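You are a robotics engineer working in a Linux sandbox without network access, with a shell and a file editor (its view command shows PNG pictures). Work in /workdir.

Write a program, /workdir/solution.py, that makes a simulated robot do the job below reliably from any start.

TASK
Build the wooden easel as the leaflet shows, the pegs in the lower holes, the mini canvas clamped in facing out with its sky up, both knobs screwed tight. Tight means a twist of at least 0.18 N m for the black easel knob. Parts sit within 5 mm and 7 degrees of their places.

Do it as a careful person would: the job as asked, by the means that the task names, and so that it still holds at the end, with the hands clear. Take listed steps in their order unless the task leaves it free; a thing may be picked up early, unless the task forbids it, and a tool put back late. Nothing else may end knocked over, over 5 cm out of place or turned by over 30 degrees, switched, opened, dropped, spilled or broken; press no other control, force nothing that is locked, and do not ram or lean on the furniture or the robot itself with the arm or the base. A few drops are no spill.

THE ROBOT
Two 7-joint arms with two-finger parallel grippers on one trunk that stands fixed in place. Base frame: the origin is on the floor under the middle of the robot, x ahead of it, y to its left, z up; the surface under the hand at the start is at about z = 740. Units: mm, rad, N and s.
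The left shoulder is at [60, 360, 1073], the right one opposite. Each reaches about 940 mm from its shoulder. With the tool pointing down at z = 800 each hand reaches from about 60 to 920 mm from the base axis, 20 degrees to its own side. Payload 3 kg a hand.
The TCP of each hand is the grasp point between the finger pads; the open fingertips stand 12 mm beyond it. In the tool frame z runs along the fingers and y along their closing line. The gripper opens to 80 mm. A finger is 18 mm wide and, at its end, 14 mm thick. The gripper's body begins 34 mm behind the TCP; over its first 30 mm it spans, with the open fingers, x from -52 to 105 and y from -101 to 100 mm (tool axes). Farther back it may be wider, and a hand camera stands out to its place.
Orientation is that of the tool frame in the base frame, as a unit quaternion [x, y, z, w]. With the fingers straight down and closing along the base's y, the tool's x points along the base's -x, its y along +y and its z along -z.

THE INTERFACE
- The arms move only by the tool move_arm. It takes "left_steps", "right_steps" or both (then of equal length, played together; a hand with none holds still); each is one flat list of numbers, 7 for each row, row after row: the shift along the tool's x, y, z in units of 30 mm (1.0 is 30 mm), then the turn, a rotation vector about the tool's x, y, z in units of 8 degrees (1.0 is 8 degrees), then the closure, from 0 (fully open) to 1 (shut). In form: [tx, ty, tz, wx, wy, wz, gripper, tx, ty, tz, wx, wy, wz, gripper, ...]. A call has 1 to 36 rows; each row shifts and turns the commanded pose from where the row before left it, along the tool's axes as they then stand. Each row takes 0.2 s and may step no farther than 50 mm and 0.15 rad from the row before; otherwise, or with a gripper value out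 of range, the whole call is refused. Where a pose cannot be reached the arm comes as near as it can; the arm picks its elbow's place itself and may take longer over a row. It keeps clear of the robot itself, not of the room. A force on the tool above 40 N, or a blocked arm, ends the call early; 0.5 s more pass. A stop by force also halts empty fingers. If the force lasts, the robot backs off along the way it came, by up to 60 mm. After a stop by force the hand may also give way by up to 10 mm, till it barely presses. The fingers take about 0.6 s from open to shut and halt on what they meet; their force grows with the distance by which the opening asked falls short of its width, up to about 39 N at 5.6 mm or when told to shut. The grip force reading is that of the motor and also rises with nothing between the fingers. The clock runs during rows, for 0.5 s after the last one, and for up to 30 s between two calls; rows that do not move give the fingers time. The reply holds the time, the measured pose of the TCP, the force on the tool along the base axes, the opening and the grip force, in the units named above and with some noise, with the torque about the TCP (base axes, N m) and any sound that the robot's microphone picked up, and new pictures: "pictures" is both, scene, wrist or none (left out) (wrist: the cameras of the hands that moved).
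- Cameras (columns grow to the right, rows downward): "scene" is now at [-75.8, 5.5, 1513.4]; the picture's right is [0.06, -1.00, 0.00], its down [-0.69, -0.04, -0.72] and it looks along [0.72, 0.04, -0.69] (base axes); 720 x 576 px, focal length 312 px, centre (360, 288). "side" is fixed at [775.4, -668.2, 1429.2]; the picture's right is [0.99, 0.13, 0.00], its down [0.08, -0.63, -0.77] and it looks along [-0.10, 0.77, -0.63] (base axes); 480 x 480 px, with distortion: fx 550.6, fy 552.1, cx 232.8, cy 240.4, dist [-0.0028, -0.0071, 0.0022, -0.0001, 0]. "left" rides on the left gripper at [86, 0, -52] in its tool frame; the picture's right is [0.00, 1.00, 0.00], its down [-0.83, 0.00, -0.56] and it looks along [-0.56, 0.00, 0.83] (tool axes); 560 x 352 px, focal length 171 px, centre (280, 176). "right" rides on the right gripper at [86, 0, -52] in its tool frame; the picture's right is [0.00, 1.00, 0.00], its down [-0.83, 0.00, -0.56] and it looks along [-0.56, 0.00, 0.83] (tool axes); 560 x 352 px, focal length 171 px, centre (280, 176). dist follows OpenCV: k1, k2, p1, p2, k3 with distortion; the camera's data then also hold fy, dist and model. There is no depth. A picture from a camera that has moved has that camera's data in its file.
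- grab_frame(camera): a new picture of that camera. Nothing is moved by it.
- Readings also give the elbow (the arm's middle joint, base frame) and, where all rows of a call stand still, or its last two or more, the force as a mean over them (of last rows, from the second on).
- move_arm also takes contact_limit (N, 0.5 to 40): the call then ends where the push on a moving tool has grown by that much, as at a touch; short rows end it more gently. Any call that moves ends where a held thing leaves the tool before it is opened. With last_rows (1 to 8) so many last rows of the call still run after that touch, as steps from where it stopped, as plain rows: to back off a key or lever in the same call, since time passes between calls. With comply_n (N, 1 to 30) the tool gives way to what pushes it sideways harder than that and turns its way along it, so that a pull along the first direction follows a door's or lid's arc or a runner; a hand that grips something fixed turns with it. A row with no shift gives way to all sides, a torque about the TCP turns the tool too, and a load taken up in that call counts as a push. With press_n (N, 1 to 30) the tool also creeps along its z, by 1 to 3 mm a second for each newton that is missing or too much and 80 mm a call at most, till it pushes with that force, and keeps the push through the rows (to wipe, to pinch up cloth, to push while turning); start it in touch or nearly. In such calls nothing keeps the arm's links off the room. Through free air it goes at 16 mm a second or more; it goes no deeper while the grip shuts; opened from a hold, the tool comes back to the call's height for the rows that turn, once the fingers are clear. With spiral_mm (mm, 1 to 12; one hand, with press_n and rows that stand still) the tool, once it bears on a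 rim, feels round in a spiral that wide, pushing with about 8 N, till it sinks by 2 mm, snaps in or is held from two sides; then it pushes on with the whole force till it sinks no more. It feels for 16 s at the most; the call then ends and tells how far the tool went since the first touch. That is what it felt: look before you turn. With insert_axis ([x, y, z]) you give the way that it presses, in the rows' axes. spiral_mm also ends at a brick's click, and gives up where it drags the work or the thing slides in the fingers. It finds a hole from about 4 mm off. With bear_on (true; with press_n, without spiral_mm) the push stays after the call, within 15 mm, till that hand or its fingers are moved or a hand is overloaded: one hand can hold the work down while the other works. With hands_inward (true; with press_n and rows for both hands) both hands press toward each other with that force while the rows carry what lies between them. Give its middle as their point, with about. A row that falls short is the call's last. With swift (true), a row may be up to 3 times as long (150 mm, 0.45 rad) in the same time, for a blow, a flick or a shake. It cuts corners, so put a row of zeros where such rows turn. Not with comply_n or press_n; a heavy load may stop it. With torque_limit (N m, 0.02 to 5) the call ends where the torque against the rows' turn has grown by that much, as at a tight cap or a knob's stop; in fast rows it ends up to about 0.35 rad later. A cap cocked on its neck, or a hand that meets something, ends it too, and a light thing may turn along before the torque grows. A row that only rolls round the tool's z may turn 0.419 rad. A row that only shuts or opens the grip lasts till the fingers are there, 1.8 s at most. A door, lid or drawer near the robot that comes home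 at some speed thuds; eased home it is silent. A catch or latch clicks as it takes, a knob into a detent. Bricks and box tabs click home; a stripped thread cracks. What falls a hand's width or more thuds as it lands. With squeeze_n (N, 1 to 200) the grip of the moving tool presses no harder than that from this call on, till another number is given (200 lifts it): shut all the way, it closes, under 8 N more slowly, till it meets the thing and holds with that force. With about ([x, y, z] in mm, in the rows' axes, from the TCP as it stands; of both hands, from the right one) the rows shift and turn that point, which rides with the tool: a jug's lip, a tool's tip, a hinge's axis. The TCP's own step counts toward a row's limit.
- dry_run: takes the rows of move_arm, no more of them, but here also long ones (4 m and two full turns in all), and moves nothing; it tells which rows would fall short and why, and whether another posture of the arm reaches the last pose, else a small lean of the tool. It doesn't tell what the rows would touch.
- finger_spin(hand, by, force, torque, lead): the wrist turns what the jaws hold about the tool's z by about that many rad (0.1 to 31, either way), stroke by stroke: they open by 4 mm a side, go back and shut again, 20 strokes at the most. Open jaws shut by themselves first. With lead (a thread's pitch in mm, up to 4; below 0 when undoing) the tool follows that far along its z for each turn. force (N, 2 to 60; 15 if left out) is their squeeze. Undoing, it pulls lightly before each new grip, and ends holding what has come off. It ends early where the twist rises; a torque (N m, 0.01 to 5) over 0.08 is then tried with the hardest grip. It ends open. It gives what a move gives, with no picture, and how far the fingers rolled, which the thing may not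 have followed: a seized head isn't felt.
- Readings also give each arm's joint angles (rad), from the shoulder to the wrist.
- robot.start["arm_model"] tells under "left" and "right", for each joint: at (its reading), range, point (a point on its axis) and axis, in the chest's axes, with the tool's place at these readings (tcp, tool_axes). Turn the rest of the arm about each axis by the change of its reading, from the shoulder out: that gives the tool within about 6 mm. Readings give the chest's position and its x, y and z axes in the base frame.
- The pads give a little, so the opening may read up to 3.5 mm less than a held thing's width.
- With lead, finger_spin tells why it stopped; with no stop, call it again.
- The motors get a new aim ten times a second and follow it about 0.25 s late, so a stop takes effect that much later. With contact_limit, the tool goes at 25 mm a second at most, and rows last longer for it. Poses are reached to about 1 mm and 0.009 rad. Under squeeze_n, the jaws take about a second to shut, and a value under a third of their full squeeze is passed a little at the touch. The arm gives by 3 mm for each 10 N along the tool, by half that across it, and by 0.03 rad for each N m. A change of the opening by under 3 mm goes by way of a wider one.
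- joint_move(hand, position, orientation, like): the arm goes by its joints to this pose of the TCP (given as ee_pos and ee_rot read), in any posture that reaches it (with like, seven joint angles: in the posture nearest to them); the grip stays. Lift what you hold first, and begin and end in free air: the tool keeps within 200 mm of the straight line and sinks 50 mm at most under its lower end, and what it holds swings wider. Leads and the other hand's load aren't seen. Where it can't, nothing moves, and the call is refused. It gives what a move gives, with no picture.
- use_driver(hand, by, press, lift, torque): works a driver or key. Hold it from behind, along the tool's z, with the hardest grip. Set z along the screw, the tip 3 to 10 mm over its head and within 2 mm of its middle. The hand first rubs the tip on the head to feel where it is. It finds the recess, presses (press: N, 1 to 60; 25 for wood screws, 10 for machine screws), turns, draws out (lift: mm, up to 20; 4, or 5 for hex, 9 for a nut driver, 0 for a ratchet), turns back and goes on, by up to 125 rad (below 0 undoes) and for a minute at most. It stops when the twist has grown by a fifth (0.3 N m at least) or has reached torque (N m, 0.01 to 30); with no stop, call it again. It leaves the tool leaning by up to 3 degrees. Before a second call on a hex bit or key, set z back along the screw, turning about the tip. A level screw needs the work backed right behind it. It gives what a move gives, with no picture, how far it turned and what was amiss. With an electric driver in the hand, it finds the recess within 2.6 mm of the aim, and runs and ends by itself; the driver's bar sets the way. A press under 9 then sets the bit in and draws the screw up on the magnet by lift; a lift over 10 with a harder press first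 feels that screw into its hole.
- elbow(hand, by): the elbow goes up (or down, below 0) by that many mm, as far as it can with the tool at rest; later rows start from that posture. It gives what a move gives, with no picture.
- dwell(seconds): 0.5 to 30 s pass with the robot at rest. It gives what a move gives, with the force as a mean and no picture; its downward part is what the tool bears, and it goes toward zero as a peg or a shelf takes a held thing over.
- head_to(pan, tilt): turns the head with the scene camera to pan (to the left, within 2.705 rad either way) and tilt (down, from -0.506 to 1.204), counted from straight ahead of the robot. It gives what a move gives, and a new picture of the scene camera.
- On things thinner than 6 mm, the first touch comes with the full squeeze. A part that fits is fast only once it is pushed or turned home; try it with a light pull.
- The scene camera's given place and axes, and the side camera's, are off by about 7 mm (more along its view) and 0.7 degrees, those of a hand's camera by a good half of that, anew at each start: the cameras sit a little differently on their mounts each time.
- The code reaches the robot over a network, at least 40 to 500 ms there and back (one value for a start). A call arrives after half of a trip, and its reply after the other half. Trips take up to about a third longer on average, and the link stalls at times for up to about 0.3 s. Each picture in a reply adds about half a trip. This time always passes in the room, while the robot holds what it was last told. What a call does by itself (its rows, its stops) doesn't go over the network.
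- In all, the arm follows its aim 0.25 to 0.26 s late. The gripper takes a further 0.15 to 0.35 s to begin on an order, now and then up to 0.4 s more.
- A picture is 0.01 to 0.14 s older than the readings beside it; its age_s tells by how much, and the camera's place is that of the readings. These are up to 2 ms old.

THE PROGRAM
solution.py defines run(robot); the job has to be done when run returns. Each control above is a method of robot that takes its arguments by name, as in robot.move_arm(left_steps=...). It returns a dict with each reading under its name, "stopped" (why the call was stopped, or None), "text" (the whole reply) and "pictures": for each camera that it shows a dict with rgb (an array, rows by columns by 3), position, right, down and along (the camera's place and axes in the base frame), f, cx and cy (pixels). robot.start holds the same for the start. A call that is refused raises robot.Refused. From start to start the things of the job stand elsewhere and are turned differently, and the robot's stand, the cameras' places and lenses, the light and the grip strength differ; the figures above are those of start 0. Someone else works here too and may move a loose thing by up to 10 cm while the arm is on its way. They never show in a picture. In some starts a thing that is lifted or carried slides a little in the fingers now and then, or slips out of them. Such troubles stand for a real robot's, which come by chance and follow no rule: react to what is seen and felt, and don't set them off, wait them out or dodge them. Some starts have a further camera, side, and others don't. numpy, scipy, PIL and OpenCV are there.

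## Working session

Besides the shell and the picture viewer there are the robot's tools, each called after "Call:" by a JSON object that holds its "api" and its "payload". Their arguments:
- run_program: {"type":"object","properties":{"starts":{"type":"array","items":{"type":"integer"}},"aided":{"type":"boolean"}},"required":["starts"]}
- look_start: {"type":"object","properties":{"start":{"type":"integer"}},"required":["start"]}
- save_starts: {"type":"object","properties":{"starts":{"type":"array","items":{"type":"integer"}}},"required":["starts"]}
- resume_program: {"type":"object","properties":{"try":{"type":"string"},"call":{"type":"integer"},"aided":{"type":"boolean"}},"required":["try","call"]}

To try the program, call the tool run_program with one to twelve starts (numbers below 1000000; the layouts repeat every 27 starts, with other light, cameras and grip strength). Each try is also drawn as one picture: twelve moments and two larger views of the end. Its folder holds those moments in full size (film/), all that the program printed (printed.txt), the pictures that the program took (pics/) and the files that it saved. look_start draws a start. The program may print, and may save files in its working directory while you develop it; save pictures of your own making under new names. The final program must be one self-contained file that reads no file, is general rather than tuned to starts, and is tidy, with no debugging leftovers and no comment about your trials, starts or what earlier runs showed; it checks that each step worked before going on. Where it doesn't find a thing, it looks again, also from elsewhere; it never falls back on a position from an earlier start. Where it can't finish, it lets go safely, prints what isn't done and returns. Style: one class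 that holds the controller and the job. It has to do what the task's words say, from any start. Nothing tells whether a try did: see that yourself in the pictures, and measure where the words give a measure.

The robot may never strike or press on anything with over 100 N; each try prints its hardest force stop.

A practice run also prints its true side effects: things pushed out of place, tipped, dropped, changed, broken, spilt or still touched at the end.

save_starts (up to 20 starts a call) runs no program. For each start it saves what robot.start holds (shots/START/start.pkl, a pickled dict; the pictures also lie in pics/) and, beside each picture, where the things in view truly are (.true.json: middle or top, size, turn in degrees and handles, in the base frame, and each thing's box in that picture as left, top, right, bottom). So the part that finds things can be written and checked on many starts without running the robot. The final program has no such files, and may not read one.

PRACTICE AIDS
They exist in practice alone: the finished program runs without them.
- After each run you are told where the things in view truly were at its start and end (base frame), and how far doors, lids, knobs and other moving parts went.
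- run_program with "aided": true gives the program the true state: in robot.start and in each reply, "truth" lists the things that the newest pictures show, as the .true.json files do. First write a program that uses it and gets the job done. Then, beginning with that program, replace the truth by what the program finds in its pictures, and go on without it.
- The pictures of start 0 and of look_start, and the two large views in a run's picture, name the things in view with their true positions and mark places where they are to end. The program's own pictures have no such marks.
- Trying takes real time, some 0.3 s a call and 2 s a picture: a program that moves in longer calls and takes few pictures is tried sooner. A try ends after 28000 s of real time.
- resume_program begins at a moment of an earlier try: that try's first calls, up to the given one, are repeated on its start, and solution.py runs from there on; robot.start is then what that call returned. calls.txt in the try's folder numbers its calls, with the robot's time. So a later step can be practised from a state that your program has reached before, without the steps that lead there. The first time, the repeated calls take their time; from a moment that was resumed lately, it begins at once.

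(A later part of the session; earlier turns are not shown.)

```bash
cd /workdir; cat src/s_job.py; cat x_wipe.py
```

```text
    # ------------------------------------------------------------ taking, carrying and letting go

    def confirm(self, hand, part, spread=0):
        """Looks at a loose part and takes up its exact place; spread widens the search (mm)."""
        starts = [moved(part.pose, spread * np.array([x, y, 0])) for x, y in FEELING[:7 if spread else 1]]
        merit = self.best_of([self.look(hand)], part, starts, 2.5, 3 if spread else 1.5)
        if merit < (FOUND if part.kind in SPINS else SURE):
            self.place(part, None)
            raise RuntimeError('the %s is not where it was' % part.kind)

    def take(self, plan):
        part, hand, grip = plan.part, plan.hand, plan.grip
        self.grip[hand], self.opening[hand], part.pose = grip, grip.opening, part.pose @ plan.spin
        self.travel(hand, part.pose @ grip.pose @ HOVER, [part.pose @ grip.pose])
        self.confirm(hand, part)
        part.home, at, self.at_work[hand] = part.pose, part.pose @ grip.pose, True
        if grip.mode == 'press':
            self.line(hand, moved(at, 8 * Z))
            if self.line(hand, moved(at, -6 * Z), step=1.5, contact_limit=2):
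                raise RuntimeError('the fingers do not feel the %s' % part.kind)
            self.line(hand, moved(self.aim[hand], -5.5 * Z))
        else:
            self.line(hand, at @ shift(z=-32))
            if not self.line(hand, at, step=4, contact_limit=4):
                if apart(self.tool[hand], at)[0] > 3.5:
                    raise RuntimeError('the hand meets something on its way to the %s' % part.kind)
                self.line(hand, moved(self.aim[hand], 0.8 * Z))
            else:
                self.settle(hand, at)
            self.fingers(hand, 0, squeeze_n=8 if grip.mode == 'soft' else 200)
            if abs(self.width[hand] - grip.width) > (3 if grip.mode == 'firm' else 9):
                raise RuntimeError('the fingers did not close on the %s' % part.kind)
        if part.kind not in SPINS:
            self.confirm(hand, part)
        self.in_tool[hand] = inverse(self.aim[hand]) @ part.pose
        if grip.mode == 'firm':     # the pads centre the part and square it up
            off = inverse(self.tool[hand]) @ part.pose @ grip.pose
            self.in_tool[hand] = twist(np.r_[off[:3, 3] * (1, 0, 1), rotvec(off[:3, :3]) * Y]) @ inverse(grip.pose)
        self.held[hand] = part
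        if grip.lift and not self.line(hand, moved(self.aim[hand], grip.lift * Z), step=8):
            raise RuntimeError('the %s does not lift' % part.kind)

    def holding(self, hand, T):
        """The tool's pose with the held part at T."""
        return T @ inverse(self.in_tool[hand])

    def offset(self, hand, frame):
        return (inverse(frame) @ self.held[hand].pose)[:3, 3]

    def carry(self, hand, poses, then=()):
        tools = [self.holding(hand, T) for T in (*poses, *then)]
        if self.grip[hand].lift:
            self.travel(hand, tools[0], tools[1:])
        if len(poses) > 1 and not self.drive(hand, through([self.aim[hand], *tools[1:len(poses)]], 8, 4)):
            raise RuntimeError('the %s was stopped on its way' % self.held[hand].kind)

    def bring(self, hand, T):
        self.line(hand, self.holding(hand, T), step=10)
        self.settle(hand, self.holding(hand, T), 0.4)

    def push(self, hand, frame, height, force, step=1.0):
        """Moves the held part along the frame's z to a height, or till it is stopped. Tells how far it got."""
        goal = moved(self.aim[hand], (height - self.offset(hand, frame)[2]) * frame[:3, 2])
        self.line(hand, goal, step, contact_limit=force)
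        return self.offset(hand, frame)[2]

    def let_go(self, hand, back=45):
        grip, self.held[hand] = self.grip[hand], None
        if grip.mode == 'press':
            self.line(hand, moved(self.aim[hand], 15 * Z), step=5)
        else:
            self.fingers(hand, grip.opening, squeeze_n=200)
        self.line(hand, self.aim[hand] @ shift(z=-20), step=5)
        self.line(hand, self.aim[hand] @ shift(z=20 - back))
        self.at_work[hand] = False

    def set_down(self, hand, T):
        """Lowers the held part on to the table at T, lets go and looks whether it stays there."""
        part, level = self.held[hand], pose(T[:3, 3])
        if self.grip[hand].lift:
            self.settle(hand, self.aim[hand])
            height = self.push(hand, level, -8, 1.5 if part.kind == 'peg' else 3, 1.5 if part.kind == 'peg' else 3)
            if height > (7 if part.kind == 'peg' else 20):
                raise RuntimeError('the %s does not reach the table' % part.kind)
        self.let_go(hand, 45 if self.grip[hand].lift else 70)
        self.place(part, T)
        self.confirm(hand, part, 0 if self.grip[hand].lift else 12)

    def relocate(self, plan):
        self.take(plan)
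        self.carry(plan.hand, plan.way.poses[:-1], plan.way.poses[-1:])
        self.set_down(plan.hand, plan.way.poses[-1])
        self.rest(plan.hand)

    # ------------------------------------------------------------ making room

    def on_free_table(self, part, poses, gap, more=()):
        """The gap between the part and other things at each pose; 0 where it is too small or off the table."""
        poses = np.array(poses)
        gaps = clearance(poses, self.shape(part), self.surroundings(part) + list(more), 60 if part.kind == 'peg' else 32)
        corners = lattice(SOLIDS[part.kind]) @ poses[:, :3, :3].transpose(0, 2, 1) + poses[:, None, :3, 3]
        return np.where((gaps >= gap) & (self.inside_table(corners).min(1) > 5), gaps, 0)

    def level_way(self, part, goal, angle, lift, cost):
        """The way that takes the part level over the table, turning by the angle; None if it is not free."""
        middle = (part.pose @ bulk(part.kind)[0])[:3, 3]
        travel = (goal @ bulk(part.kind)[0])[:3, 3] - middle
        poses = [pose(middle + t * travel + lift * Z) @ turn(Z, t * angle) @ pose(-middle) @ part.pose
                 for t in np.linspace(0, 1, 9)]
        gaps = clearance(through(poses, 10, 4), self.shape(part), self.surroundings(part), 10)
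        at_start = clearance(poses[0], self.shape(part), self.surroundings(part), 10)[0]
        if gaps.min() < min(8, at_start - 0.5):
            return None
        return SimpleNamespace(poses=poses + [moved(poses[-1], -lift * Z)], cost=cost)

    def grip_cost(self, part, poses):
        """For each of the part's poses, the cost of the best plain grip with either hand."""
        grips = [grip for grip in GRIPS[part.kind] if grip.fits and grip.cost == 0]
        costs = [self.ease(hand, part, np.array(poses) @ turn(Z, angle), grips)
                 for hand in HANDS for angle in SPINS.get(part.kind, [0])[::4]]
        return np.min(costs, (0, 2))

    def later_plans(self, part, T):
        """Plans that take the part from T to each of its open seats, when the easel has got that far."""
        future = self.future()
        others = [other for other in self.known([part, self.base])
                  if other.seat is None and clearance(other.pose, SOLIDS[other.kind], future)[0] > 0]
        base, twin = copy.copy(self.base), copy.copy(part)
        base.pose, twin.pose = self.site, T
        for count, step in enumerate(STEPS):
            if step.kind == part.kind and not self.is_done(step):
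                trial = self.imagine(placed(self.site, built(count)))
                trial.base, trial.parts = base, [base, twin, *others]
                yield trial.plan_step(step, [twin])

    def spots(self, part, keep_out):
        """Ways to free places on the table from which the part can be taken easily."""
        centre, half = bulk(part.kind)
        middle, length = (part.pose @ centre)[:3, 3], (part.pose @ centre)[:3, half.argmax()]
        level = turn(Z, -np.degrees(np.arctan2(length[1], length[0]))) @ pose(-middle) @ part.pose
        level = moved(level, (TABLE - apply(level, lattice(SOLIDS[part.kind]))[:, 2].min()) * Z)
        poses = np.array([shift(x, y) @ turn(Z, angle) @ level
                          for x in range(540, 801, 30) for y in range(-560, 661, 20)
                          for angle in ([0] if part.kind in SPINS else [0, 90, 180, 270])])
        gaps = self.on_free_table(part, poses, 20, keep_out)
        middles = (poses @ centre)[:, :3, 3]
        away = np.linalg.norm(middles - self.site[:3, 3], axis=1)
        costs = ((-0.08 if part.kind == 'upright' else 0.03) * away - gaps
                 + 0.5 * np.maximum(60 - self.inside_table(middles), 0) + 0.1 * np.maximum(middles[:, 0] - 680, 0))
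        best = np.array([i for i in np.argsort(costs) if gaps[i]][:150], int)
        if len(best):
            costs[best] += self.imagine(self.future()).grip_cost(part, poses[best])
        ways, tried = [], []
        for i in best[np.argsort(costs[best])]:
            if len(tried) == 16 or len(ways) >= 4 * len(SPINS.get(part.kind, [0])[::3]) or costs[i] == np.inf:
                break
            if all(max(apart(poses[i], T)) > 35 + 4 * len(tried) for T in tried):
                tried.append(poses[i])
                if part.kind == 'canvas' or all(self.later_plans(part, poses[i])):
                    turned = [poses[i] @ turn(Z, angle) for angle in SPINS.get(part.kind, [0])[::3]]
                    ways += [SimpleNamespace(poses=[moved(T, 45 * Z), T], cost=costs[i]) for T in turned]
        return ways

    def draw_near(self, part):
        """Slides a part that the fingers cannot get at to where they can."""
        ways = []
        for distance, angle in itertools.product((30, 60, 100, 150, 200), ROUND):
            goal = moved(part.pose, apply(turn(Z, angle), distance * X))
            if self.on_free_table(part, [goal], 15)[0]:
                ways.append(self.level_way(part, goal, 0, 0, 0.1 * distance))
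        ways = [way for way in ways if way]
        if ways:
            costs = self.grip_cost(part, [way.poses[-1] for way in ways])
            ways = [SimpleNamespace(poses=way.poses, cost=way.cost + cost)
                    for way, cost in zip(ways, costs) if cost < np.inf]
        plan = self.choose(part, DRAGS.get(part.kind), ways)
        if plan is None:
            raise RuntimeError('no hand gets at the %s' % part.kind)
        self.relocate(plan)

    def put_aside(self, part, keep_out):
        """Moves the part to a free place. Tells whether a hand could get at it."""
        plan = self.choose(part, GRIPS[part.kind], self.spots(part, keep_out))
        if plan:
            self.relocate(plan)
        return bool(plan)

    def future(self):
        """The room that the easel will take."""
        return placed(self.site, SOLIDS['base'] + built(3))

    def corridor(self):
        """The room that the base needs on its way to the site, and the hands around it there."""
        stations = np.linspace(self.base.pose[:3, 3], self.site[:3, 3], 4)
        sweep = [box((-r, -s, 0), (r, s, 60), pose(at)) for at in stations for r, s in ((145, 85), (85, 145), (120, 120))]
        return sweep * int(apart(self.base.pose, self.site)[0] > 40) + [box((-150, -140, 0), (150, 110, 300), self.site)]

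    def choose_site(self):
        """A place near the robot where both hands can work on the easel, its front to the robot."""
        others = [part for part in self.known(self.group(self.base)) if part.kind not in ('upright', 'peg')]
        sites = np.array([shift(x, y, TABLE) @ turn(Z, -90) for x in range(610, 681, 10) for y in range(-60, 101, 10)])
        gaps = clearance(sites, SOLIDS['base'], self.room + self.solids(others), 25)
        margins = np.array([self.inside_table(apply(T, lattice(SOLIDS['base']))).min() for T in sites])
        costs = 0.5 * sites[:, 0, 3] + 0.4 * np.abs(sites[:, 1, 3] + 10) - gaps + 1000 * ((gaps < 10) | (margins < 6))
        self.site = sites[np.argmin(costs)]

    def clear_site(self):
        self.choose_site()
        for _ in range(8):
            corridor = self.corridor()
            in_way = [part for kind in ('upright', 'peg') for part in self.loose(kind)
                      if clearance(part.pose, SOLIDS[part.kind], corridor)[0] < 0]
            if not any(self.put_aside(part, corridor) for part in in_way):
                stuck = [part for part in in_way if part.kind == 'upright']
                if not stuck:
                    return
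                self.draw_near(stuck[0])

    def set_base(self):
        """Brings the base to the site, if need be in several moves."""
        base = self.base
        for _ in range(6):
            self.clear_site()
            distance, angle = apart(base.pose, self.site)
            if distance < 12 and angle < 3:
                self.site = base.pose
                return
            angle = (heading(self.site) - heading(base.pose) + 180) % 360 - 180
            angles = [angle] + [angle - np.copysign(360, angle)] * int(abs(angle) > 120)
            ways = {'carry': [], 'drag': []}
            for whole, share, turned in itertools.product(angles, (1, 0.75, 0.5, 0.3), (1, 0.7, 0.4, 0)):
                goal = moved(base.pose, share * (self.site - base.pose)[:3, 3]) @ turn(Z, turned * whole)
                cost = (1 - share) * distance + (1 - turned) * abs(whole) + 80 * (share * turned < 1)
                if self.on_free_table(base, [goal], 8)[0]:
                    lifted = (self.level_way(base, goal, turned * whole, lift, cost + lift) for lift in (12, 35, 65))
                    ways['carry'].append(next(filter(None, lifted), None))
                    ways['drag'].append(self.level_way(base, goal, turned * whole, 0, cost))
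            plan = (self.choose(base, GRIPS['base'], list(filter(None, ways['carry'])))
                    or self.choose(base, DRAGS['base'], list(filter(None, ways['drag']))))
            if plan is None:
                break
            self.relocate(plan)
        raise RuntimeError('the base cannot be brought near')

    def gather_pegs(self):
        """Brings forward the pegs that could not be reached past the erected easel."""
        for peg in self.loose('peg'):
            costs = [plan.grip.cost if plan else np.inf for plan in self.later_plans(peg, peg.pose)]
            if max(costs) > 30 and not self.put_aside(peg, self.corridor()) and max(costs) == np.inf:
                self.reach_past_canvas(peg)

    def reach_past_canvas(self, peg):
        """Stands the canvas on the table for a while, to get at a peg that is behind it."""
        canvas = self.loose('canvas')[0]
        home = canvas.pose
        shoulder = self.arm['right' if peg.pose[1, 3] < 0 else 'left'].points[1]
        reach = [box((-70, -70, 0), (70, 70, 200), pose(at * (1, 1, 0) + TABLE * Z))
                 for at in np.linspace(peg.pose[:3, 3], shoulder, 12)[:4]]
        if not self.put_aside(canvas, reach + grown(self.future(), 10)):
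            raise RuntimeError('no hand gets at a peg')
        moved_peg = self.put_aside(peg, self.corridor() + grown(placed(home, SOLIDS['canvas']), 30))
        plan = self.choose(canvas, GRIPS['canvas'], [SimpleNamespace(poses=[moved(home, 45 * Z), home], cost=0)])
        if plan:
            self.relocate(plan)
        if not moved_peg:
            raise RuntimeError('no hand gets at a peg')

    # ------------------------------------------------------------ fitting the parts

    def rail(self):
        return self.base.pose @ RAIL

    def uprights(self):
        return [part for part in self.group(self.base) if part.kind == 'upright']

    def is_done(self, step):
        return any(part.seat is not None and part.step is step for part in self.parts)

    def plan_step(self, step, parts):
        seat = self.rail() @ step.seat
        above = shift(0, step.aside, step.top + 16)
        ways = [SimpleNamespace(poses=[seat @ above @ turn(Z, angle), seat @ turn(Z, angle)], cost=0, turn=angle)
                for angle in step.turns]
        grips = [grip for grip in GRIPS[step.kind] if grip.fits]
        return next(filter(None, (self.choose(part, grips, ways) for part in parts)), None)

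    def inspect(self, *more):
        """Looks with both hands how the easel stands, and fits further freedoms from the same pictures.

        Tells how well the pictures bear out the parts that these freedoms move."""
        views, group = [self.look(hand) for hand in HANDS], self.group(self.base)
        for part in group[1:]:
            part.seat = part.step.seat
        self.place(self.base, self.base.pose)
        easel = self.sliding(group, 1.5, 0.7)
        leans = [self.freedom([part], part.pose @ shift(z=SOCKET / 2), (0, 0, 0), (0.5, 0.5, 0))
                 for part in self.uprights()]
        cameras = [self.freedom([], None, (0.5, 0.5, 0.5), (0.1, 0.1, 0.1), hand) for hand in HANDS]
        mounting = dict(self.mounting)
        self.fit(views, [easel, *cameras, *leans, *more], scan=[easel, *leans, *more])
        self.merits = merits = [self.support(views, part) for part in (self.base, *(f.parts[0] for f in more))]
        self.mounting = mounting
        for part in group[1:]:
            part.seat = inverse(self.rail()) @ part.pose
        if merits[0] < FOUND:
            self.place(self.base, None)
            raise RuntimeError('the easel is not where it was')
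        return min(merits)

    def opening_for(self, step):
        """The step's seat, set off by as much as the uprights lean where the part meets them."""
        rail, x = self.rail(), step.seat[0, 3]
        if step.kind == 'upright':
            return rail @ step.seat
        height = apply(step.seat, step.gate * Z)[2]
        tops = np.array(sorted(apply(part.seat, (SOCKET + height) * Z).tolist() for part in self.uprights()))
        share = 0.5 + x / 120
        off = (1 - share) * tops[0] + share * tops[1] - (x, 0, height)
        across = tops[1] - tops[0]
        return rail @ shift(*off[:2]) @ turn(Z, np.degrees(np.arctan2(across[1], across[0])) * (x == 0)) @ step.seat

    def thread(self, hand, step, angle):
        """Feels for the opening and pushes the held part home. Tells whether it got there."""
        mouth, seat = self.opening_for(step), self.rail() @ step.seat
        gate = step.gate
        if step.kind == 'knob':     # its way is short, so the stud's tip is felt first
            self.bring(hand, mouth @ shift(4.5, 0, step.top + 5) @ turn(Z, angle))
            gate += self.push(hand, mouth, step.gate - 2, 2) - step.top
            self.push(hand, mouth, step.top + 5, 8, 4)
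        for x, y in step.feel * np.array(FEELING):
            self.bring(hand, mouth @ shift(x, y, step.top + 4) @ turn(Z, angle))
            if self.push(hand, mouth, gate - 3, 3, 1 if step.top - gate < 10 else 2) < gate:
                break
            self.push(hand, mouth, step.top + 4, 8, 4)
        else:
            return False
        if step.kind == 'knob':
            return self.screw(hand)
        if gate > 60:       # the uprights guide it from here
            self.line(hand, self.holding(hand, seat @ shift(z=8)), step=5, contact_limit=step.force)
        for force in (1, 1.6, 2.4):
            if self.push(hand, seat, -5, force * step.force, 1.5) < 3.5:
                return True
            self.push(hand, seat, self.offset(hand, seat)[2] + 2, 8)
        return False

    def plug(self, hand, step, angle):
        """Sets an upright into its socket: one corner first, then straightened against two walls."""
        socket = self.rail() @ step.seat @ shift(z=SOCKET) @ turn(Z, angle)
        toward = np.sign(apply(self.in_tool[hand], [X, Y])[:, 2] - self.in_tool[hand][2, 3] + 1e-3)
        side = -toward * (1, 1) if abs(self.in_tool[hand][2, 0]) > 0.5 else -toward

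        def corner_at(inward, height, lean, **options):
            T = socket @ pose((*side * inward, height)) @ turn((-side[1], side[0], 0), lean) @ pose((*-8 * side, 0))
            self.line(hand, self.holding(hand, T), **options)
            return apply(inverse(socket) @ self.held[hand].pose, (*8 * side, 0))

        corner_at(4.5, 4, 12)
        corner = corner_at(4.5, -5, 12, step=2, contact_limit=2)
        corner_at(10, corner[2] - 0.5, 12, step=2)
        corner = corner_at(10, corner[2] - 6, 12, step=2, contact_limit=3)
        corner_at(corner[:2] * side, corner[2] - 1.5, 0, step=3, degrees=2)
        return corner_at(8.3, -SOCKET - 7, 0, step=3, contact_limit=step.force)[2] < 4 - SOCKET

    def screw(self, hand):
        """Turns the knob down its stud till it is tight."""
        part, self.held[hand] = self.held[hand], None
        self.place(part, None)
        for _ in range(4):
            reply = self.note(self.robot.finger_spin(hand=hand, by=16, force=15, torque=0.25, lead=1.0))
            self.aim[hand] = self.tool[hand]
            if 'torque asked for' in (reply['stopped'] or ''):
                return True
        raise RuntimeError('the knob does not come tight')

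    def fit_part(self, step):
        """One step of the leaflet: fetches a part, fits it and looks whether it sits."""
        if self.is_done(step):
            return
        for _ in range(3):
            parts = self.loose(step.kind)
            if not parts:
                raise RuntimeError('the %s is not to be seen' % step.kind)
            plan = self.plan_step(step, parts)
            if plan:
                break
            if step.kind in DRAGS or not self.put_aside(parts[0], self.corridor()):
                self.draw_near(parts[0])
        else:
            raise RuntimeError('the %s cannot be brought to its place' % step.kind)
        part, hand = plan.part, plan.hand
        self.take(plan)
        self.carry(hand, plan.way.poses[:1], plan.way.poses[1:])
        for _ in range(3):
            if self.inspect(self.freedom([part], self.tool[hand], (1.5, 0.1, 1.5), (0.2, 1, 0.2))) < FOUND:
                raise RuntimeError('the %s does not lie in the fingers as it should' % part.kind)
            self.in_tool[hand] = inverse(self.tool[hand]) @ part.pose
            if (self.plug if step.kind == 'upright' else self.thread)(hand, step, plan.way.turn):
                break
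            self.push(hand, self.rail() @ step.seat, step.top + 10, 15, 4)
            self.bring(hand, plan.way.poses[0])
        else:
            raise RuntimeError('the %s does not go in' % step.kind)
        self.let_go(hand)
        part.seat, part.step = step.seat, step
        self.place(self.base, self.base.pose)
        self.check_seat(hand, part)
        self.rest(hand)

    def check_seat(self, hand, part):
        merit = self.inspect(self.freedom([part], part.pose, (0.3, 0.3, 2), (0.3, 0.3, 0.3)))
        if merit < FOUND or apart(part.seat, part.step.seat)[0] > 4.5:
            part.seat = part.pose = None
            raise RuntimeError('the %s does not sit in its place' % part.kind)

    # ------------------------------------------------------------ the job

    def find_parts(self):
        if not self.surveys:
            self.survey()
        missing = [part.kind for part in self.parts if part.pose is None and part.kind not in FIXTURES]
        if missing:
            raise RuntimeError('not to be seen: ' + ', '.join(missing))

    def clear_hands(self):
        """Puts back what a hand still holds, and takes the arms out of the way."""
        for hand in sorted(HANDS, key=lambda hand: self.tool[hand][0, 3], reverse=True):
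            self.aim[hand] = self.tool[hand]
            part = self.held[hand]
            if part and self.grip[hand].lift:
                self.carry(hand, [moved(part.home, 45 * Z)], [part.home])
                self.set_down(hand, part.home)
            elif self.at_work[hand]:
                self.let_go(hand)
            self.rest(hand)

    def attempt(self, action, *arguments):
        try:
            action(*arguments)
        except (RuntimeError, self.robot.Refused) as trouble:
            print('Trouble:', trouble)
            return False
        return True

    def run(self, first=0):
        tasks = [('finding the parts', self.find_parts), ('setting up the base', self.set_base),
                 ('gathering the pegs', self.gather_pegs)]
        tasks += [('fitting the ' + step.kind, self.fit_part, step) for step in STEPS]
        for i, (_, *task) in enumerate(tasks):
            if i < first: continue
            self.TASK(i)
            for _ in range(5):
                if self.attempt(*task):
                    break
                any(self.attempt(self.clear_hands) for _ in range(3))
                self.attempt(self.survey)
            else:
                print('Not done:', ', '.join(task[0] for task in tasks[i:]))
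                return
        print('The easel is built.')


def run(robot):
    Easel(robot).run()
def wipe_thread(s,hand,step,angle):
    mouth=s.opening_for(step); rng=np.random.default_rng(1)
    for trial in range(10):
        off=1.6*apply(turn(Z,100*trial),X)
        s.bring(hand,mouth@shift(*off[:2],step.top+4)@turn(Z,angle))
        h=s.push(hand,mouth,step.gate-3,2,1)
        if h>step.gate:
            t0=s.reply['t']; start=s.aim[hand]
            axis=start[:3,:3].T@-mouth[:3,2]
            if trial%3==0:
                s.drive(hand,[start]*3,press_n=3,spiral_mm=4,insert_axis=axis.tolist())
            else:
                k=np.arange(1,37); r=3*np.sqrt(k/36); a=np.sqrt(k/36)*2*np.pi*3
                P=[moved(start,mouth[:3,:3]@(x*np.cos(y),x*np.sin(y),0)) for x,y in zip(r,a)]
                s.drive(hand,P,press_n=(2,3.5)[trial%3-1],insert_axis=axis.tolist())
            s.aim[hand]=s.tool[hand]
            log('WIPE',trial%3,'from %.1f'%h,f1(s.offset(hand,mouth)),'dt%.0f'%(s.reply['t']-t0),f1(s.reply[hand+'_ft_force']),s.reply['stopped'],[l[:200] for l in s.reply['text'].split('\n') if 'spiral' in l or 'press' in l])
        s.push(hand,mouth,step.top+5,8,4)
    s.inspect()
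    raise SystemExit
Dev.thread=wipe_thread
_run=run
def run(robot):
    try: _run(robot)
    except SystemExit: pass
```

Call:
{"api": "resume_program", "payload": {"try": "031_start111", "call": 406, "aided": true}}

```text
start 111: the program ran to its end; ended at 947 s after 77 calls; force stops 0; side effects: ez knob0 is still touched; picture: runs/033_start111/film.png
truly, at the start (base frame, mm): easel base middle [778.0, -4.0, 770.0], turned 77.0 degrees; easel upright middle [576.0, -18.0, 748.0], turned 98.0 degrees; ledge peg middle [548.0, -209.0, 764.0], turned 82.0 degrees; easel upright middle [645.0, -15.0, 748.0], turned 89.0 degrees; ledge peg middle [650.0, -184.0, 764.0], turned -1.0 degrees; brush trough middle [585.0, 405.0, 747.0], turned -75.0 degrees; canvas ledge middle [698.0, 289.0, 751.0], turned -88.0 degrees; dark canvas clamp middle [820.0, 254.0, 751.0], turned -82.0 degrees; crown rail middle [892.0, 276.0, 746.0], turned 91.0 degrees; mini canvas middle [737.0, -315.0, 815.0], turned -63.0 degrees; black easel knob middle [615.0, -323.0, 782.0], turned -84.0 degrees; black easel knob middle [620.0, -371.0, 782.0], turned -84.0 degrees; fittings block middle [613.0, -303.0, 760.0], turned -84.0 degrees; slotted canvas block middle [737.0, -315.0, 757.0], turned -63.0 degrees
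truly, at the end (base frame, mm): easel base middle [611.0, -10.0, 770.0], turned -90.0 degrees; easel upright middle [640.0, 50.0, 895.0], turned -90.0 degrees; ledge peg middle [618.0, 50.0, 829.0], turned -89.0 degrees; easel upright middle [641.0, -70.0, 895.0], turned -90.0 degrees; ledge peg middle [621.0, -70.0, 829.0], turned 89.0 degrees; brush trough middle [608.0, -10.0, 806.0], turned -90.0 degrees; canvas ledge middle [623.0, -10.0, 846.0], turned -90.0 degrees; dark canvas clamp middle [646.0, -11.0, 980.0], turned -90.0 degrees; crown rail middle [661.0, -10.0, 1005.0], turned -90.0 degrees; mini canvas middle [627.0, -9.0, 915.0], turned -90.0 degrees; black easel knob middle [663.0, -73.0, 1039.0], turned -56.0 degrees; black easel knob middle [621.0, -370.0, 782.0], turned -84.0 degrees; fittings block middle [614.0, -303.0, 760.0], turned -84.0 degrees; slotted canvas block middle [737.0, -315.0, 757.0], turned -63.0 degrees
```

```bash
cd /workdir; cat src/c_looks.py src/m_motion.py
```

```text
# ---------------------------------------------------------------- how the parts look

COLOUR = {'base': 'wood', 'upright': 'wood', 'ledge': 'wood', 'crown': 'wood', 'block': 'thing',
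          'stand': 'thing', 'trough': 'teal', 'clamp': 'dark', 'peg': 'dark', 'knob': 'black',
          'canvas': 'thing'}
PAINTING = [(lattice([box((-70, 8 * side, low), (70, 8 * side, high))], (9, 1, 3)), colour, side * Y)
            for low, high, paint in ((88, 112, 'dark'), (35, 43, 'teal'))       # the sky and the sea
            for side, colour in ((-1, paint), (1, 'plain'))]
HALOS = {kind: np.array([edge[0] for edge in circle(radius, shift(z=z))])       # free space round small parts
         for kind, radius, z in (('knob', 26, 18), ('peg', 20, 40))}


def resting(frame, length, width, height, turns=(0, 180), colour=None):
    """A way to lie on the table: the part's frame, and a level section to look for."""
    return SimpleNamespace(frames=[turn(Z, angle) @ frame for angle in turns],
                           length=length, width=width, height=height, colour=colour)


RESTS = {
    'base': [resting(shift(), 240, 160, 14)],
    'upright': [resting(shift(118, 0, 8) @ turn(Y, -90) @ turn(Z, roll), 236, 16, 12) for roll in (0, 90)],
    'trough': [resting(shift(), 200, 68, 10)],
    'ledge': [resting(shift(), 220, 53, 14)],
    'clamp': [resting(shift(), 164, 53, 20)],
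    'crown': [resting(shift(), 170, 24, 10, [0])],
    'block': [resting(shift(), 180, 40, 28, [0])],
    'stand': [resting(shift(), 120, 80, 10, [0])],
    'canvas': [resting(shift(z=z), 178, 16, z + 126, colour='white') for z in (12, 0)],
    'peg': [resting(shift(), 14, 14, 40, [0])],
    'knob': [resting(shift(z=z), 26, 26, z + 17, [0]) for z in (32, 0)],
}


def ramp(values, start, end):
    return np.clip((values - start) / (end - start), 0, 1)


def tones(image):
    """Red and blue against green, and the brightness, all as logarithms."""
    red, green, blue = np.log(cv2.GaussianBlur(image, (0, 0), 0.7) + 10).transpose(2, 0, 1)
    return np.dstack([red - green, blue - green, green])


def usual_tone(samples):
    """The commonest of the tones; where that surface lies in several lights, as it is in the warmest."""
    distances = np.linalg.norm(samples[:, None, :2] - samples[:, :2], axis=2)
    counts = (distances < 0.04).sum(1)
    common = (counts > 0.4 * counts.max()) & (distances[counts.argmax()] < 0.2)
    warmest = np.where(common, samples[:, 0] - samples[:, 1], -np.inf).argmax()
    return np.median(samples[distances[warmest] < 0.07], 0)


def oddness(tone):
    """How far tones, relative to the table's, are from those of the table under the same or a cooler light."""
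    a, b = tone[..., 0], tone[..., 1]
    return np.hypot(a + b, np.maximum(a - b, 0)) / 2 ** 0.5


def table_light(tone):
    """The table's tones all over a picture, as they change with the light that falls on it."""
    small = cv2.resize(tone, None, fx=0.25, fy=0.25, interpolation=cv2.INTER_NEAREST)
    light = np.zeros_like(small)
    for _ in range(3):
        table = (oddness(small - light) < 0.055).astype(np.float32)
        usual = np.median(small[table > 0], 0) if table.mean() > 0.05 else np.zeros(3, np.float32)
        weights = cv2.GaussianBlur(table, (0, 0), 7)[..., None]
        light = (cv2.GaussianBlur(small * table[..., None], (0, 0), 7) + 0.1 * usual) / (weights + 0.1)
    return cv2.resize(light, tone.shape[1::-1])


def colour_maps(tone):
    """How well each pixel fits each kind of surface, from its tones relative to the table's."""
    a, b, light = tone.transpose(2, 0, 1)
    warm, red = a - b, a + 0.72 * b
    thing = ramp(oddness(tone), 0.08, 0.15)
    grey = thing * ramp(warm, 0.7, 0.5) * ramp(np.abs(red), 0.14, 0.08)
    teal, dark = ramp(a, -0.15, -0.3), ramp(warm, 0.25, 0.45) * ramp(red, 0.05, 0.11)
    return {'thing': thing, 'teal': teal, 'dark': dark, 'plain': (1 - teal) * (1 - dark),
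            'wood': ramp(warm, 0.35, 0.5) * ramp(red, 0.11, 0.05) * ramp(red, -0.25, -0.18),
            'black': grey * ramp(light, 0.2, -0.1), 'white': grey * ramp(light, -0.1, 0.2)}


def read(image, pixels, how=cv2.INTER_LINEAR):
    pixels = np.atleast_2d(pixels).astype(np.float32)
    shape = pixels.shape[:-1]
    if pixels.size == 0:
        return np.zeros(shape + image.shape[2:], np.float32)
    values = cv2.remap(image, pixels.reshape(len(pixels), -1, 2), None, how, borderMode=cv2.BORDER_REPLICATE)
    return values.reshape(shape + image.shape[2:])


def contrast(image, pixels, normals, reach):
    """Offsets along the normals, in half pixels, and the strength of an edge at each."""
    offsets = np.arange(-reach - 0.5, reach + 0.75, 0.5)
    line = pixels[:, None] + offsets[:, None] * normals[:, None]
    aside = normals[:, None, ::-1] * (0.8, -0.8)
    colours = sum(read(image, line + k * aside, cv2.INTER_CUBIC) for k in (-1, 0, 1)) / 3
    change = np.linalg.norm(colours[:, 2:] - colours[:, :-2], axis=2)
    return offsets[1:-1], change / (colours.mean((1, 2))[:, None] + 40)


def nearest_edge(offsets, strength):
    """For each line of strengths, the place of its likeliest peak and the peak's height."""
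    before, at, after = strength[:, :-2], strength[:, 1:-1], strength[:, 2:]
    merit = (at >= before) * (at > after) * np.sqrt(at) * np.exp(-(offsets[1:-1] / offsets[-1]) ** 2)
    best = np.arange(len(at)), merit.argmax(1)
    before, at, after = before[best], at[best], after[best]
    place = offsets[1:-1][best[1]] + 0.25 * (before - after) / np.minimum(before - 2 * at + after, -1e-6)
    return np.where(merit[best] > 0, place, 0), np.where(merit[best] > 0, at, 0)


def rectangles(evidence, length, width, count):
    """Column, row and angle of the rectangles that are most filled and least surrounded."""
    rows, columns = evidence.shape
    size = int(np.hypot(rows, columns))
    inner = np.round([length, width]).astype(int) | 1
    outer = inner + 8
    found = []
    for angle in range(0, 180, 3 if length > 1.2 * width else 180):
        M = cv2.getRotationMatrix2D((columns / 2, rows / 2), angle, 1)
        M[:, 2] += (size - columns) / 2, (size - rows) / 2
        turned = cv2.warpAffine(evidence, M, (size, size))
        inside, around = (cv2.boxFilter(turned, -1, tuple(map(int, k)), normalize=False) for k in (inner, outer))
        score = inside / inner.prod() - (around - inside) / (outer.prod() - inner.prod())
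        for _ in range(count):
            _, best, _, at = cv2.minMaxLoc(score)
            found.append((best, *cv2.invertAffineTransform(M) @ (*at, 1), angle))
            cv2.rectangle(score, np.subtract(at, outer // 2), np.add(at, outer // 2), -1, -1)
    kept = []
    for score, column, row, angle in sorted(found, reverse=True):
        if score > 0.12 and all(np.hypot(column - c, row - r) > 0.25 * length + 4 for c, r, _ in kept):
            kept.append((column, row, angle))
    return kept[:count]


def tiles(mask, left=0, top=0):
    """Rectangles (left, top, right, bottom) that cover a mask closely."""
    if not mask.any():
        return []
    x, y, width, height = cv2.boundingRect(mask)
    mask, left, top = mask[y:y + height, x:x + width].copy(), left + x, top + y
    if (mask == 0).sum() < max(120, 0.15 * mask.size):
        return [(left, top, left + width, top + height)]
    if width > height:
        return tiles(mask[:, :width // 2], left, top) + tiles(mask[:, width // 2:], left + width // 2, top)
    return tiles(mask[:height // 2], left, top) + tiles(mask[height // 2:], left, top + height // 2)


# ---------------------------------------------------------------- the controller

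HANDS = ('left', 'right')
OTHER = {'left': 'right', 'right': 'left'}
OUTWARD = {'left': 1, 'right': -1}
CELL, GRID_CORNER, GRID_SIZE = 2.0, np.array([440.0, -700.0]), (330, 800)    # the map of the table
TABLE = 740.0
TABLETOP = [box((480, -1500, TABLE - 200), (1400, 900, TABLE))]
HOVER = shift(0, 0, -45)    # where the hand waits before a grip
STATIONS = {    # places of a hand's camera for a survey: x, y, height, bearing, tilt
    'left': [(520, 380, 320, 0, 0), (520, 80, 320, 0, 10), (680, 130, 290, -90, 34),
             (850, 130, 300, 180, 30), (860, 400, 300, 180, 30), (660, 540, 300, -90, 20)],
    'right': [(520, -330, 320, 0, 0), (520, -60, 320, 0, 10), (680, -120, 290, 90, 34),
              (850, -130, 300, 180, 30), (870, -380, 300, 180, 30), (640, -400, 300, 90, 25)]}
FIXTURES = ('stand', 'block')
FOUND, SURE = 0.25, 0.42    # how well the pictures must bear out a part: from afar and from near by


class Easel:
    """Finds the parts with the hands' cameras and builds the easel. A step that does not work
    raises RuntimeError; the robot then clears its hands, looks again and repeats the step."""

    def __init__(self, robot):
        self.robot = robot
        start = robot.start
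        chest = pose(start['chest position'], np.array(start['chest axes']).T)
        self.arm = {hand: arm_from_model(start['arm_model'][hand], chest) for hand in HANDS}
        self.held, self.in_tool, self.grip, self.at_work = (dict.fromkeys(HANDS) for _ in range(4))
        self.note(start)
        self.aim = dict(self.tool)
        self.opening = dict.fromkeys(HANDS, 80.0)
        self.parts = [SimpleNamespace(kind=kind, pose=None, seat=None) for kind in (
            'base trough ledge clamp canvas stand knob knob block upright upright crown peg peg').split()]
        self.base = self.parts[0]
        self.room = [box((500, -900, TABLE), (1100, 900, TABLE + 160)),     # until the table is mapped
                     box((1000, -900, TABLE), (1200, 900, TABLE + 310))]
        self.outline = None
        self.mounting = dict.fromkeys(HANDS, shift())
        self.table_tone = {}
        self.surveys = 0
        self.reserve = 0.01     # how near a joint may come to its limit

    # ------------------------------------------------------------ readings and rows

    def note(self, reply):
        self.reply = reply
        self.tool = {hand: pose(reply[hand + '_ee_pos'],
                                Rotation.from_quat(reply[hand + '_ee_rot']).as_matrix())
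                     for hand in HANDS}
        self.joints = {hand: np.array(reply[hand + '_joint angles']) for hand in HANDS}
        self.width = {hand: reply[hand + '_grip_width'] for hand in HANDS}
        for hand, part in self.held.items():
            if part:
                self.place(part, self.tool[hand] @ self.in_tool[hand])
        return reply

    def drive(self, hand, poses, **options):
        """Runs the tool through the poses, one row each. Tells whether it got to the end."""
        for first in range(0, len(poses), 36):
            rows, at = [], self.aim[hand]
            for T in poses[first:first + 36]:
                step, at = inverse(at) @ T, T
                rows += [*step[:3, 3] / 30, *np.degrees(rotvec(step[:3, :3])) / 8,
                         1 - self.opening[hand] / 80]
            steps = {hand + '_steps': [float(value) for value in rows]}
            reply = self.note(self.robot.move_arm(pictures='none', **steps, **options))
            distance, angle = apart(self.tool[hand], at)
            arrived = not reply['stopped'] and distance < 9 and angle < 4
            self.aim[hand] = at if arrived else self.tool[hand]
            if self.held[hand] and self.width[hand] < self.grip[hand].width / 2:
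                part, self.held[hand] = self.held[hand], None
                self.place(part, None)
                raise RuntimeError('the %s slipped out of the fingers' % part.kind)
            if not arrived:
                return False
        return True

    def line(self, hand, goal, step=20, degrees=5, **options):
        return self.drive(hand, between(self.aim[hand], goal, step, degrees), **options)

    def settle(self, hand, goal, tolerance=0.5):
        """Steps on till the measured pose, not just the commanded one, is at the goal."""
        for _ in range(3):
            distance, angle = apart(self.tool[hand], goal)
            if distance < tolerance and angle < 0.3:
                break
            self.aim[hand] = self.tool[hand]
            if not self.line(hand, goal, contact_limit=4):
                break

    def fingers(self, hand, opening, **options):
        self.opening[hand] = float(np.clip(opening, 0, 80))
        self.drive(hand, [self.aim[hand]], **options)

    # ------------------------------------------------------------ where things are

    def known(self, but=()):
        return [part for part in self.parts
                if part.pose is not None and not any(part is other for other in but)]

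    def loose(self, kind):
        return [part for part in self.known() if part.kind == kind and part.seat is None]

    def group(self, part):
        """The part and, if it is the base, all that has been fitted to it."""
        return [part] + [other for other in self.parts if part is self.base and other.seat is not None]

    def place(self, part, T):
        part.pose = T
        for other in self.group(part)[1:]:
            other.pose = None if T is None else T @ RAIL @ other.seat

    def shape(self, part):
        return SOLIDS[part.kind] + [solid for other in self.group(part)[1:]
                                    for solid in placed(RAIL @ other.seat, SOLIDS[other.kind])]

    def solids(self, parts):
        return [solid for part in parts for solid in placed(part.pose, SOLIDS[part.kind])]

    def surroundings(self, part):
        return self.room + self.solids(self.known(self.group(part)))

    def obstacles(self, hand, but=()):
        """Everything on the table that the hand does not hold, and the other arm."""
        held = self.group(self.held[hand]) if self.held[hand] else []
        return self.room + self.solids(self.known([*but, *held])) + self.arm_boxes(OTHER[hand])

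    def arm_boxes(self, hand):
        middles, radii = link_spheres(self.arm[hand], self.joints[hand])
        boxes = [(pose(middle), np.full(3, 0.85 * r)) for middle, r in zip(middles[0], radii)]
        return boxes + placed(self.tool[hand], PALM + finger_boxes(self.width[hand]))

    def body(self, hand):
        part = self.held[hand]
        if part is None:
            return PALM + finger_boxes(self.opening[hand])
        return PALM + finger_boxes(self.width[hand]) + placed(self.in_tool[hand], self.shape(part))

    def inside_table(self, points):
        """How far each point lies within the table's outline."""
        edges = unit(np.roll(self.outline, -1, 0) - self.outline)
        return ((points[..., None, :2] - self.outline) * edges[:, ::-1] * (-1, 1)).sum(-1).min(-1)

    # ------------------------------------------------------------ planning the arms' ways

    def link_gaps(self, hand, Q, obstacles):
        middles, radii = link_spheres(self.arm[hand], Q)
        return (point_gaps(middles, within(obstacles, middles, 140) + TABLETOP).min(-1) - radii).min(-1)

    def postures(self, hand, targets):
        """For each target, postures that reach it, and how much joint room each has."""
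        arm, targets = self.arm[hand], np.asarray(targets).reshape(-1, 4, 4)
        seeds = np.array([[0, 0.4, 0, 1.8, wrist, 1.0, roll]
                          for wrist in (-1.8, 0, 1.8) for roll in (-2.6, -0.8, 1.0)])
        Q = np.tile(seeds, (len(targets), 1, 1))
        way = targets[:, :3, 3] - 200 * targets[:, :3, 2] - arm.points[1]
        Q[..., 0] = (np.arctan2(way[:, 1], way[:, 0]) * arm.axes[0, 2])[:, None]
        Q, reached = solve(arm, np.repeat(targets, len(seeds), 0), Q.reshape(-1, 7), 45, 0.12)
        room = np.where(reached, joint_room(arm, Q), -1)
        if reached.any():
            room[reached] = np.minimum(room[reached], self.link_gaps(hand, Q[reached], self.obstacles(hand)) / 25)
        return Q.reshape(len(targets), -1, 7), room.reshape(len(targets), -1)

    def follow(self, hand, paths, start):
        """The postures that the arm goes through along each path, and whether it can."""
        arm, length = self.arm[hand], max(map(len, paths))
        poses = np.array([path + path[-1:] * (length - len(path)) for path in paths])
        Q, track = np.broadcast_to(start, (len(paths), 7)), []
        possible, least = np.ones(len(paths), bool), np.minimum(self.reserve, joint_room(arm, Q) - 0.01)
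        for i in range(length):
            after, reached = solve(arm, poses[:, i], Q, 8)
            possible &= reached & (np.abs(after - Q).max(1) < 0.7) & (joint_room(arm, after) > least)
            Q = after
            track.append(Q)
        return poses, np.stack(track, 1), possible

    def candidates(self, hand, goal):
        """Paths to the goal: over arches of several heights, with the turns that suit the joints."""
        arm, start, now = self.arm[hand], self.aim[hand], self.joints[hand]
        Q, room = self.postures(hand, [goal])
        ends = []
        for i in np.argsort(np.abs(Q[0] - now).sum(1)):
            if room[0, i] > 0 and all(np.abs(Q[0, i] - q).max() > 0.8 for q in ends):
                ends.append(Q[0, i])
        swings = [[start, goal]] + [
            [start, *forward(arm, now + np.linspace(0, 1, 5)[1:-1, None] * (q - now))[0], goal] for q in ends[:3]]
        top = max(start[2, 3], goal[2, 3])
        for swing, lift, pull in itertools.product(swings, (0, 40, 100, 170, 260), (0, 0.6)):
            corners = [T[:3, 3] + (top + lift - T[2, 3]) * (Z + pull * unit((arm.points[1] - T[:3, 3]) * (1, 1, 0)))
                       for T in (start, goal)]
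            stations = [pose(at, T[:3, :3]) for at, T in zip(np.linspace(*corners, len(swing)), swing)]
            yield through([start, *stations, goal], 28 if self.held[hand] else 35, 7)

    def route(self, hand, goal, then=()):
        """Rows through free air to the goal, from which the arm can go on through `then`."""
        paths = list(self.candidates(hand, goal))
        poses, track, possible = self.follow(hand, paths, self.joints[hand])
        _, onward, goes_on = self.follow(hand, [through([goal, *then], 30, 7)] * len(paths), track[:, -1])
        obstacles, body = self.obstacles(hand), self.body(hand)
        needed = [min(12, clearance([self.aim[hand], goal], body, boxes).min() - 1.5)
                  for boxes in (obstacles, TABLETOP)]
        best = np.inf, None
        for k in sorted(np.nonzero(possible & goes_on)[0], key=lambda k: len(paths[k])):
            n = len(paths[k])
            if n > best[0]:
                break
            gaps = [clearance(poses[k, :n], body, boxes) for boxes in (obstacles, TABLETOP)]
            links = self.link_gaps(hand, np.r_[track[k, :n], onward[k]], obstacles)
            if (np.min(gaps, 1) < needed).any() or links.min() < min(0, links[0] - 1):
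                continue
            room = joint_room(self.arm[hand], np.r_[track[k, n // 4:], onward[k]]).min()
            cost = (n + 0.5 * np.maximum(30 - np.min([*gaps, links[:n] + 15], 0), 0).sum()
                    + 150 * max(0.3 - room, 0))
            if self.held[hand]:
                middles = (poses[k, :n] @ self.in_tool[hand] @ bulk(self.held[hand].kind)[0])[:, :3, 3]
                cost += 0.1 * np.maximum(30 - self.inside_table(middles), 0).sum()
            if cost < best[0]:
                best = cost, paths[k]
        return best[1]

    def travel(self, hand, goal, then=()):
        path = self.route(hand, goal, then)
        if path is None:
            raise RuntimeError('the %s hand finds no way' % hand)
        if not self.drive(hand, path):
            raise RuntimeError('the %s hand was stopped on its way' % hand)

    def way_out(self, hand):
        """Rows that take the hand up and back to the robot, if need be first backing off."""
        for back in (0, 70, 140, 210):
            start = self.aim[hand] @ shift(z=-back)
            trial, out = self.imagine(), through([self.aim[hand], start], 25, 5) * bool(back)
            trial.reserve = self.reserve
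            if out and not trial.slide(hand, out):
                break
            for y in (430, 250, 100):
                goal = shift(430, y * OUTWARD[hand], TABLE + 330) @ DOWN
                for T in (goal, pose(goal[:3, 3], start[:3, :3]), goal @ turn(Z, 150), goal @ turn(Z, -150)):
                    path = trial.route(hand, T)
                    if path:
                        return out + path
        raise RuntimeError('the %s hand cannot get clear' % hand)

    def rest(self, hand):
        """Puts the arm out of the way, in its plain posture."""
        goal = shift(430, 430 * OUTWARD[hand], TABLE + 330) @ DOWN
        if max(apart(self.aim[hand], goal)) > 5 and not self.drive(hand, self.way_out(hand)):
            raise RuntimeError('the %s hand was stopped on its way' % hand)
        posture = solve(self.arm[hand], goal, [0, 0, 0, 2.2, 0, 1.0, 0])[0][0]
        if np.abs(posture - self.joints[hand]).max() > 0.3:
            self.note(self.robot.joint_move(
                hand=hand, position=goal[:3, 3].tolist(), like=posture.tolist(),
                orientation=Rotation.from_matrix(goal[:3, :3]).as_quat().tolist()))
            self.aim[hand] = self.tool[hand]

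    # ------------------------------------------------------------ choosing hand, grip and way

    def imagine(self, more_room=()):
        """A copy of the controller to plan with."""
        trial = copy.copy(self)
        for name in ('aim', 'joints', 'opening', 'width', 'held', 'in_tool'):
            setattr(trial, name, dict(getattr(self, name)))
        trial.room, trial.reserve = self.room + list(more_room), 0.06
        return trial

    def ease(self, hand, part, poses, grips):
        """The cost of holding the part at each pose with each grip; infinite where the hand cannot."""
        tools = np.array(poses)[:, None] @ np.array([grip.pose for grip in grips])
        openings = np.array([grip.opening for grip in grips])
        obstacles, gaps = self.obstacles(hand, [part]), np.zeros(tools.shape[:2])
        for opening in set(openings):
            body, alike = PALM + finger_boxes(opening), tools[:, openings == opening]
            gaps[:, openings == opening] = np.min(
                [clearance(alike, body, obstacles, 10), clearance(alike @ HOVER, body, obstacles, 10),
                 8 * clearance(alike, body, TABLETOP, 2)], 0).reshape(len(poses), -1)
        costs = np.where(gaps > 1, 4 * np.maximum(10 - gaps, 0), np.inf)
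        free = np.isfinite(costs)
        if free.any():
            Q, room = self.postures(hand, tools[free])
            hovers = np.repeat(tools[free] @ HOVER, Q.shape[1], 0)
            Q, reached = solve(self.arm[hand], hovers, Q.reshape(-1, 7), 6)
            room = np.minimum(room, np.where(reached, joint_room(self.arm[hand], Q), -1).reshape(room.shape)).max(1)
            costs[free] += np.where(room > 0.05, 150 * np.maximum(0.35 - room, 0), np.inf)
        return costs

    def slide(self, hand, path, but=()):
        """In imagination: runs the hand through the poses. Tells whether it can, without touching."""
        track, possible = self.follow(hand, [path], self.joints[hand])[1:]
        body, obstacles = PALM + finger_boxes(self.width[hand]), self.obstacles(hand, but)
        gaps = clearance([self.aim[hand], *path], body, obstacles, 3)
        self.aim[hand], self.joints[hand] = path[-1], track[0, -1]
        return possible[0] and gaps.min() > min(1, gaps[0] - 0.5)

    def glide(self, hand, tools, part):
        """In imagination: goes through free air to the first pose and straight on through the others."""
        path = self.route(hand, tools[0], tools[1:])
        return path and self.slide(hand, path + through(tools, 15, 5), [part])

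    def rehearse(self, plan):
        trial, hand, grip = self.imagine(), plan.hand, plan.grip
        at = plan.part.pose @ plan.spin @ grip.pose
        trial.opening[hand] = trial.width[hand] = grip.opening
        if not trial.glide(hand, [at @ HOVER, at, moved(at, grip.lift * Z)], plan.part):
            return False
        trial.held[hand], trial.in_tool[hand], trial.width[hand] = plan.part, inverse(grip.pose), grip.width
        return trial.glide(hand, [T @ grip.pose for T in plan.way.poses], plan.part)

    def choose(self, part, grips, ways):
        """The best hand, grip and way; a way lists the part's poses from free air to its place."""
        spins = [turn(Z, angle) for angle in SPINS.get(part.kind, [0])]
        plans = []
        for hand in HANDS if grips and ways else ():
            taking = self.ease(hand, part, part.pose @ spins, grips) + [grip.cost for grip in grips]
            best = [i for i in np.argsort(taking.min(0))[:10] if taking[:, i].min() < np.inf]
            if best:
                placing = self.ease(hand, part, [way.poses[-1] for way in ways], [grips[i] for i in best])
                plans += [SimpleNamespace(part=part, hand=hand, grip=grips[i], way=way, spin=spins[k],
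                                          cost=taking[k, i] + cost + way.cost)
                          for way, costs in zip(ways, placing) for i, cost in zip(best, costs)
                          for k in np.nonzero(taking[:, i] + cost < np.inf)[0]]
        plans.sort(key=lambda plan: plan.cost)
        return next(filter(self.rehearse, plans[:8] + plans[8::len(plans) // 20 + 1]), None)
```

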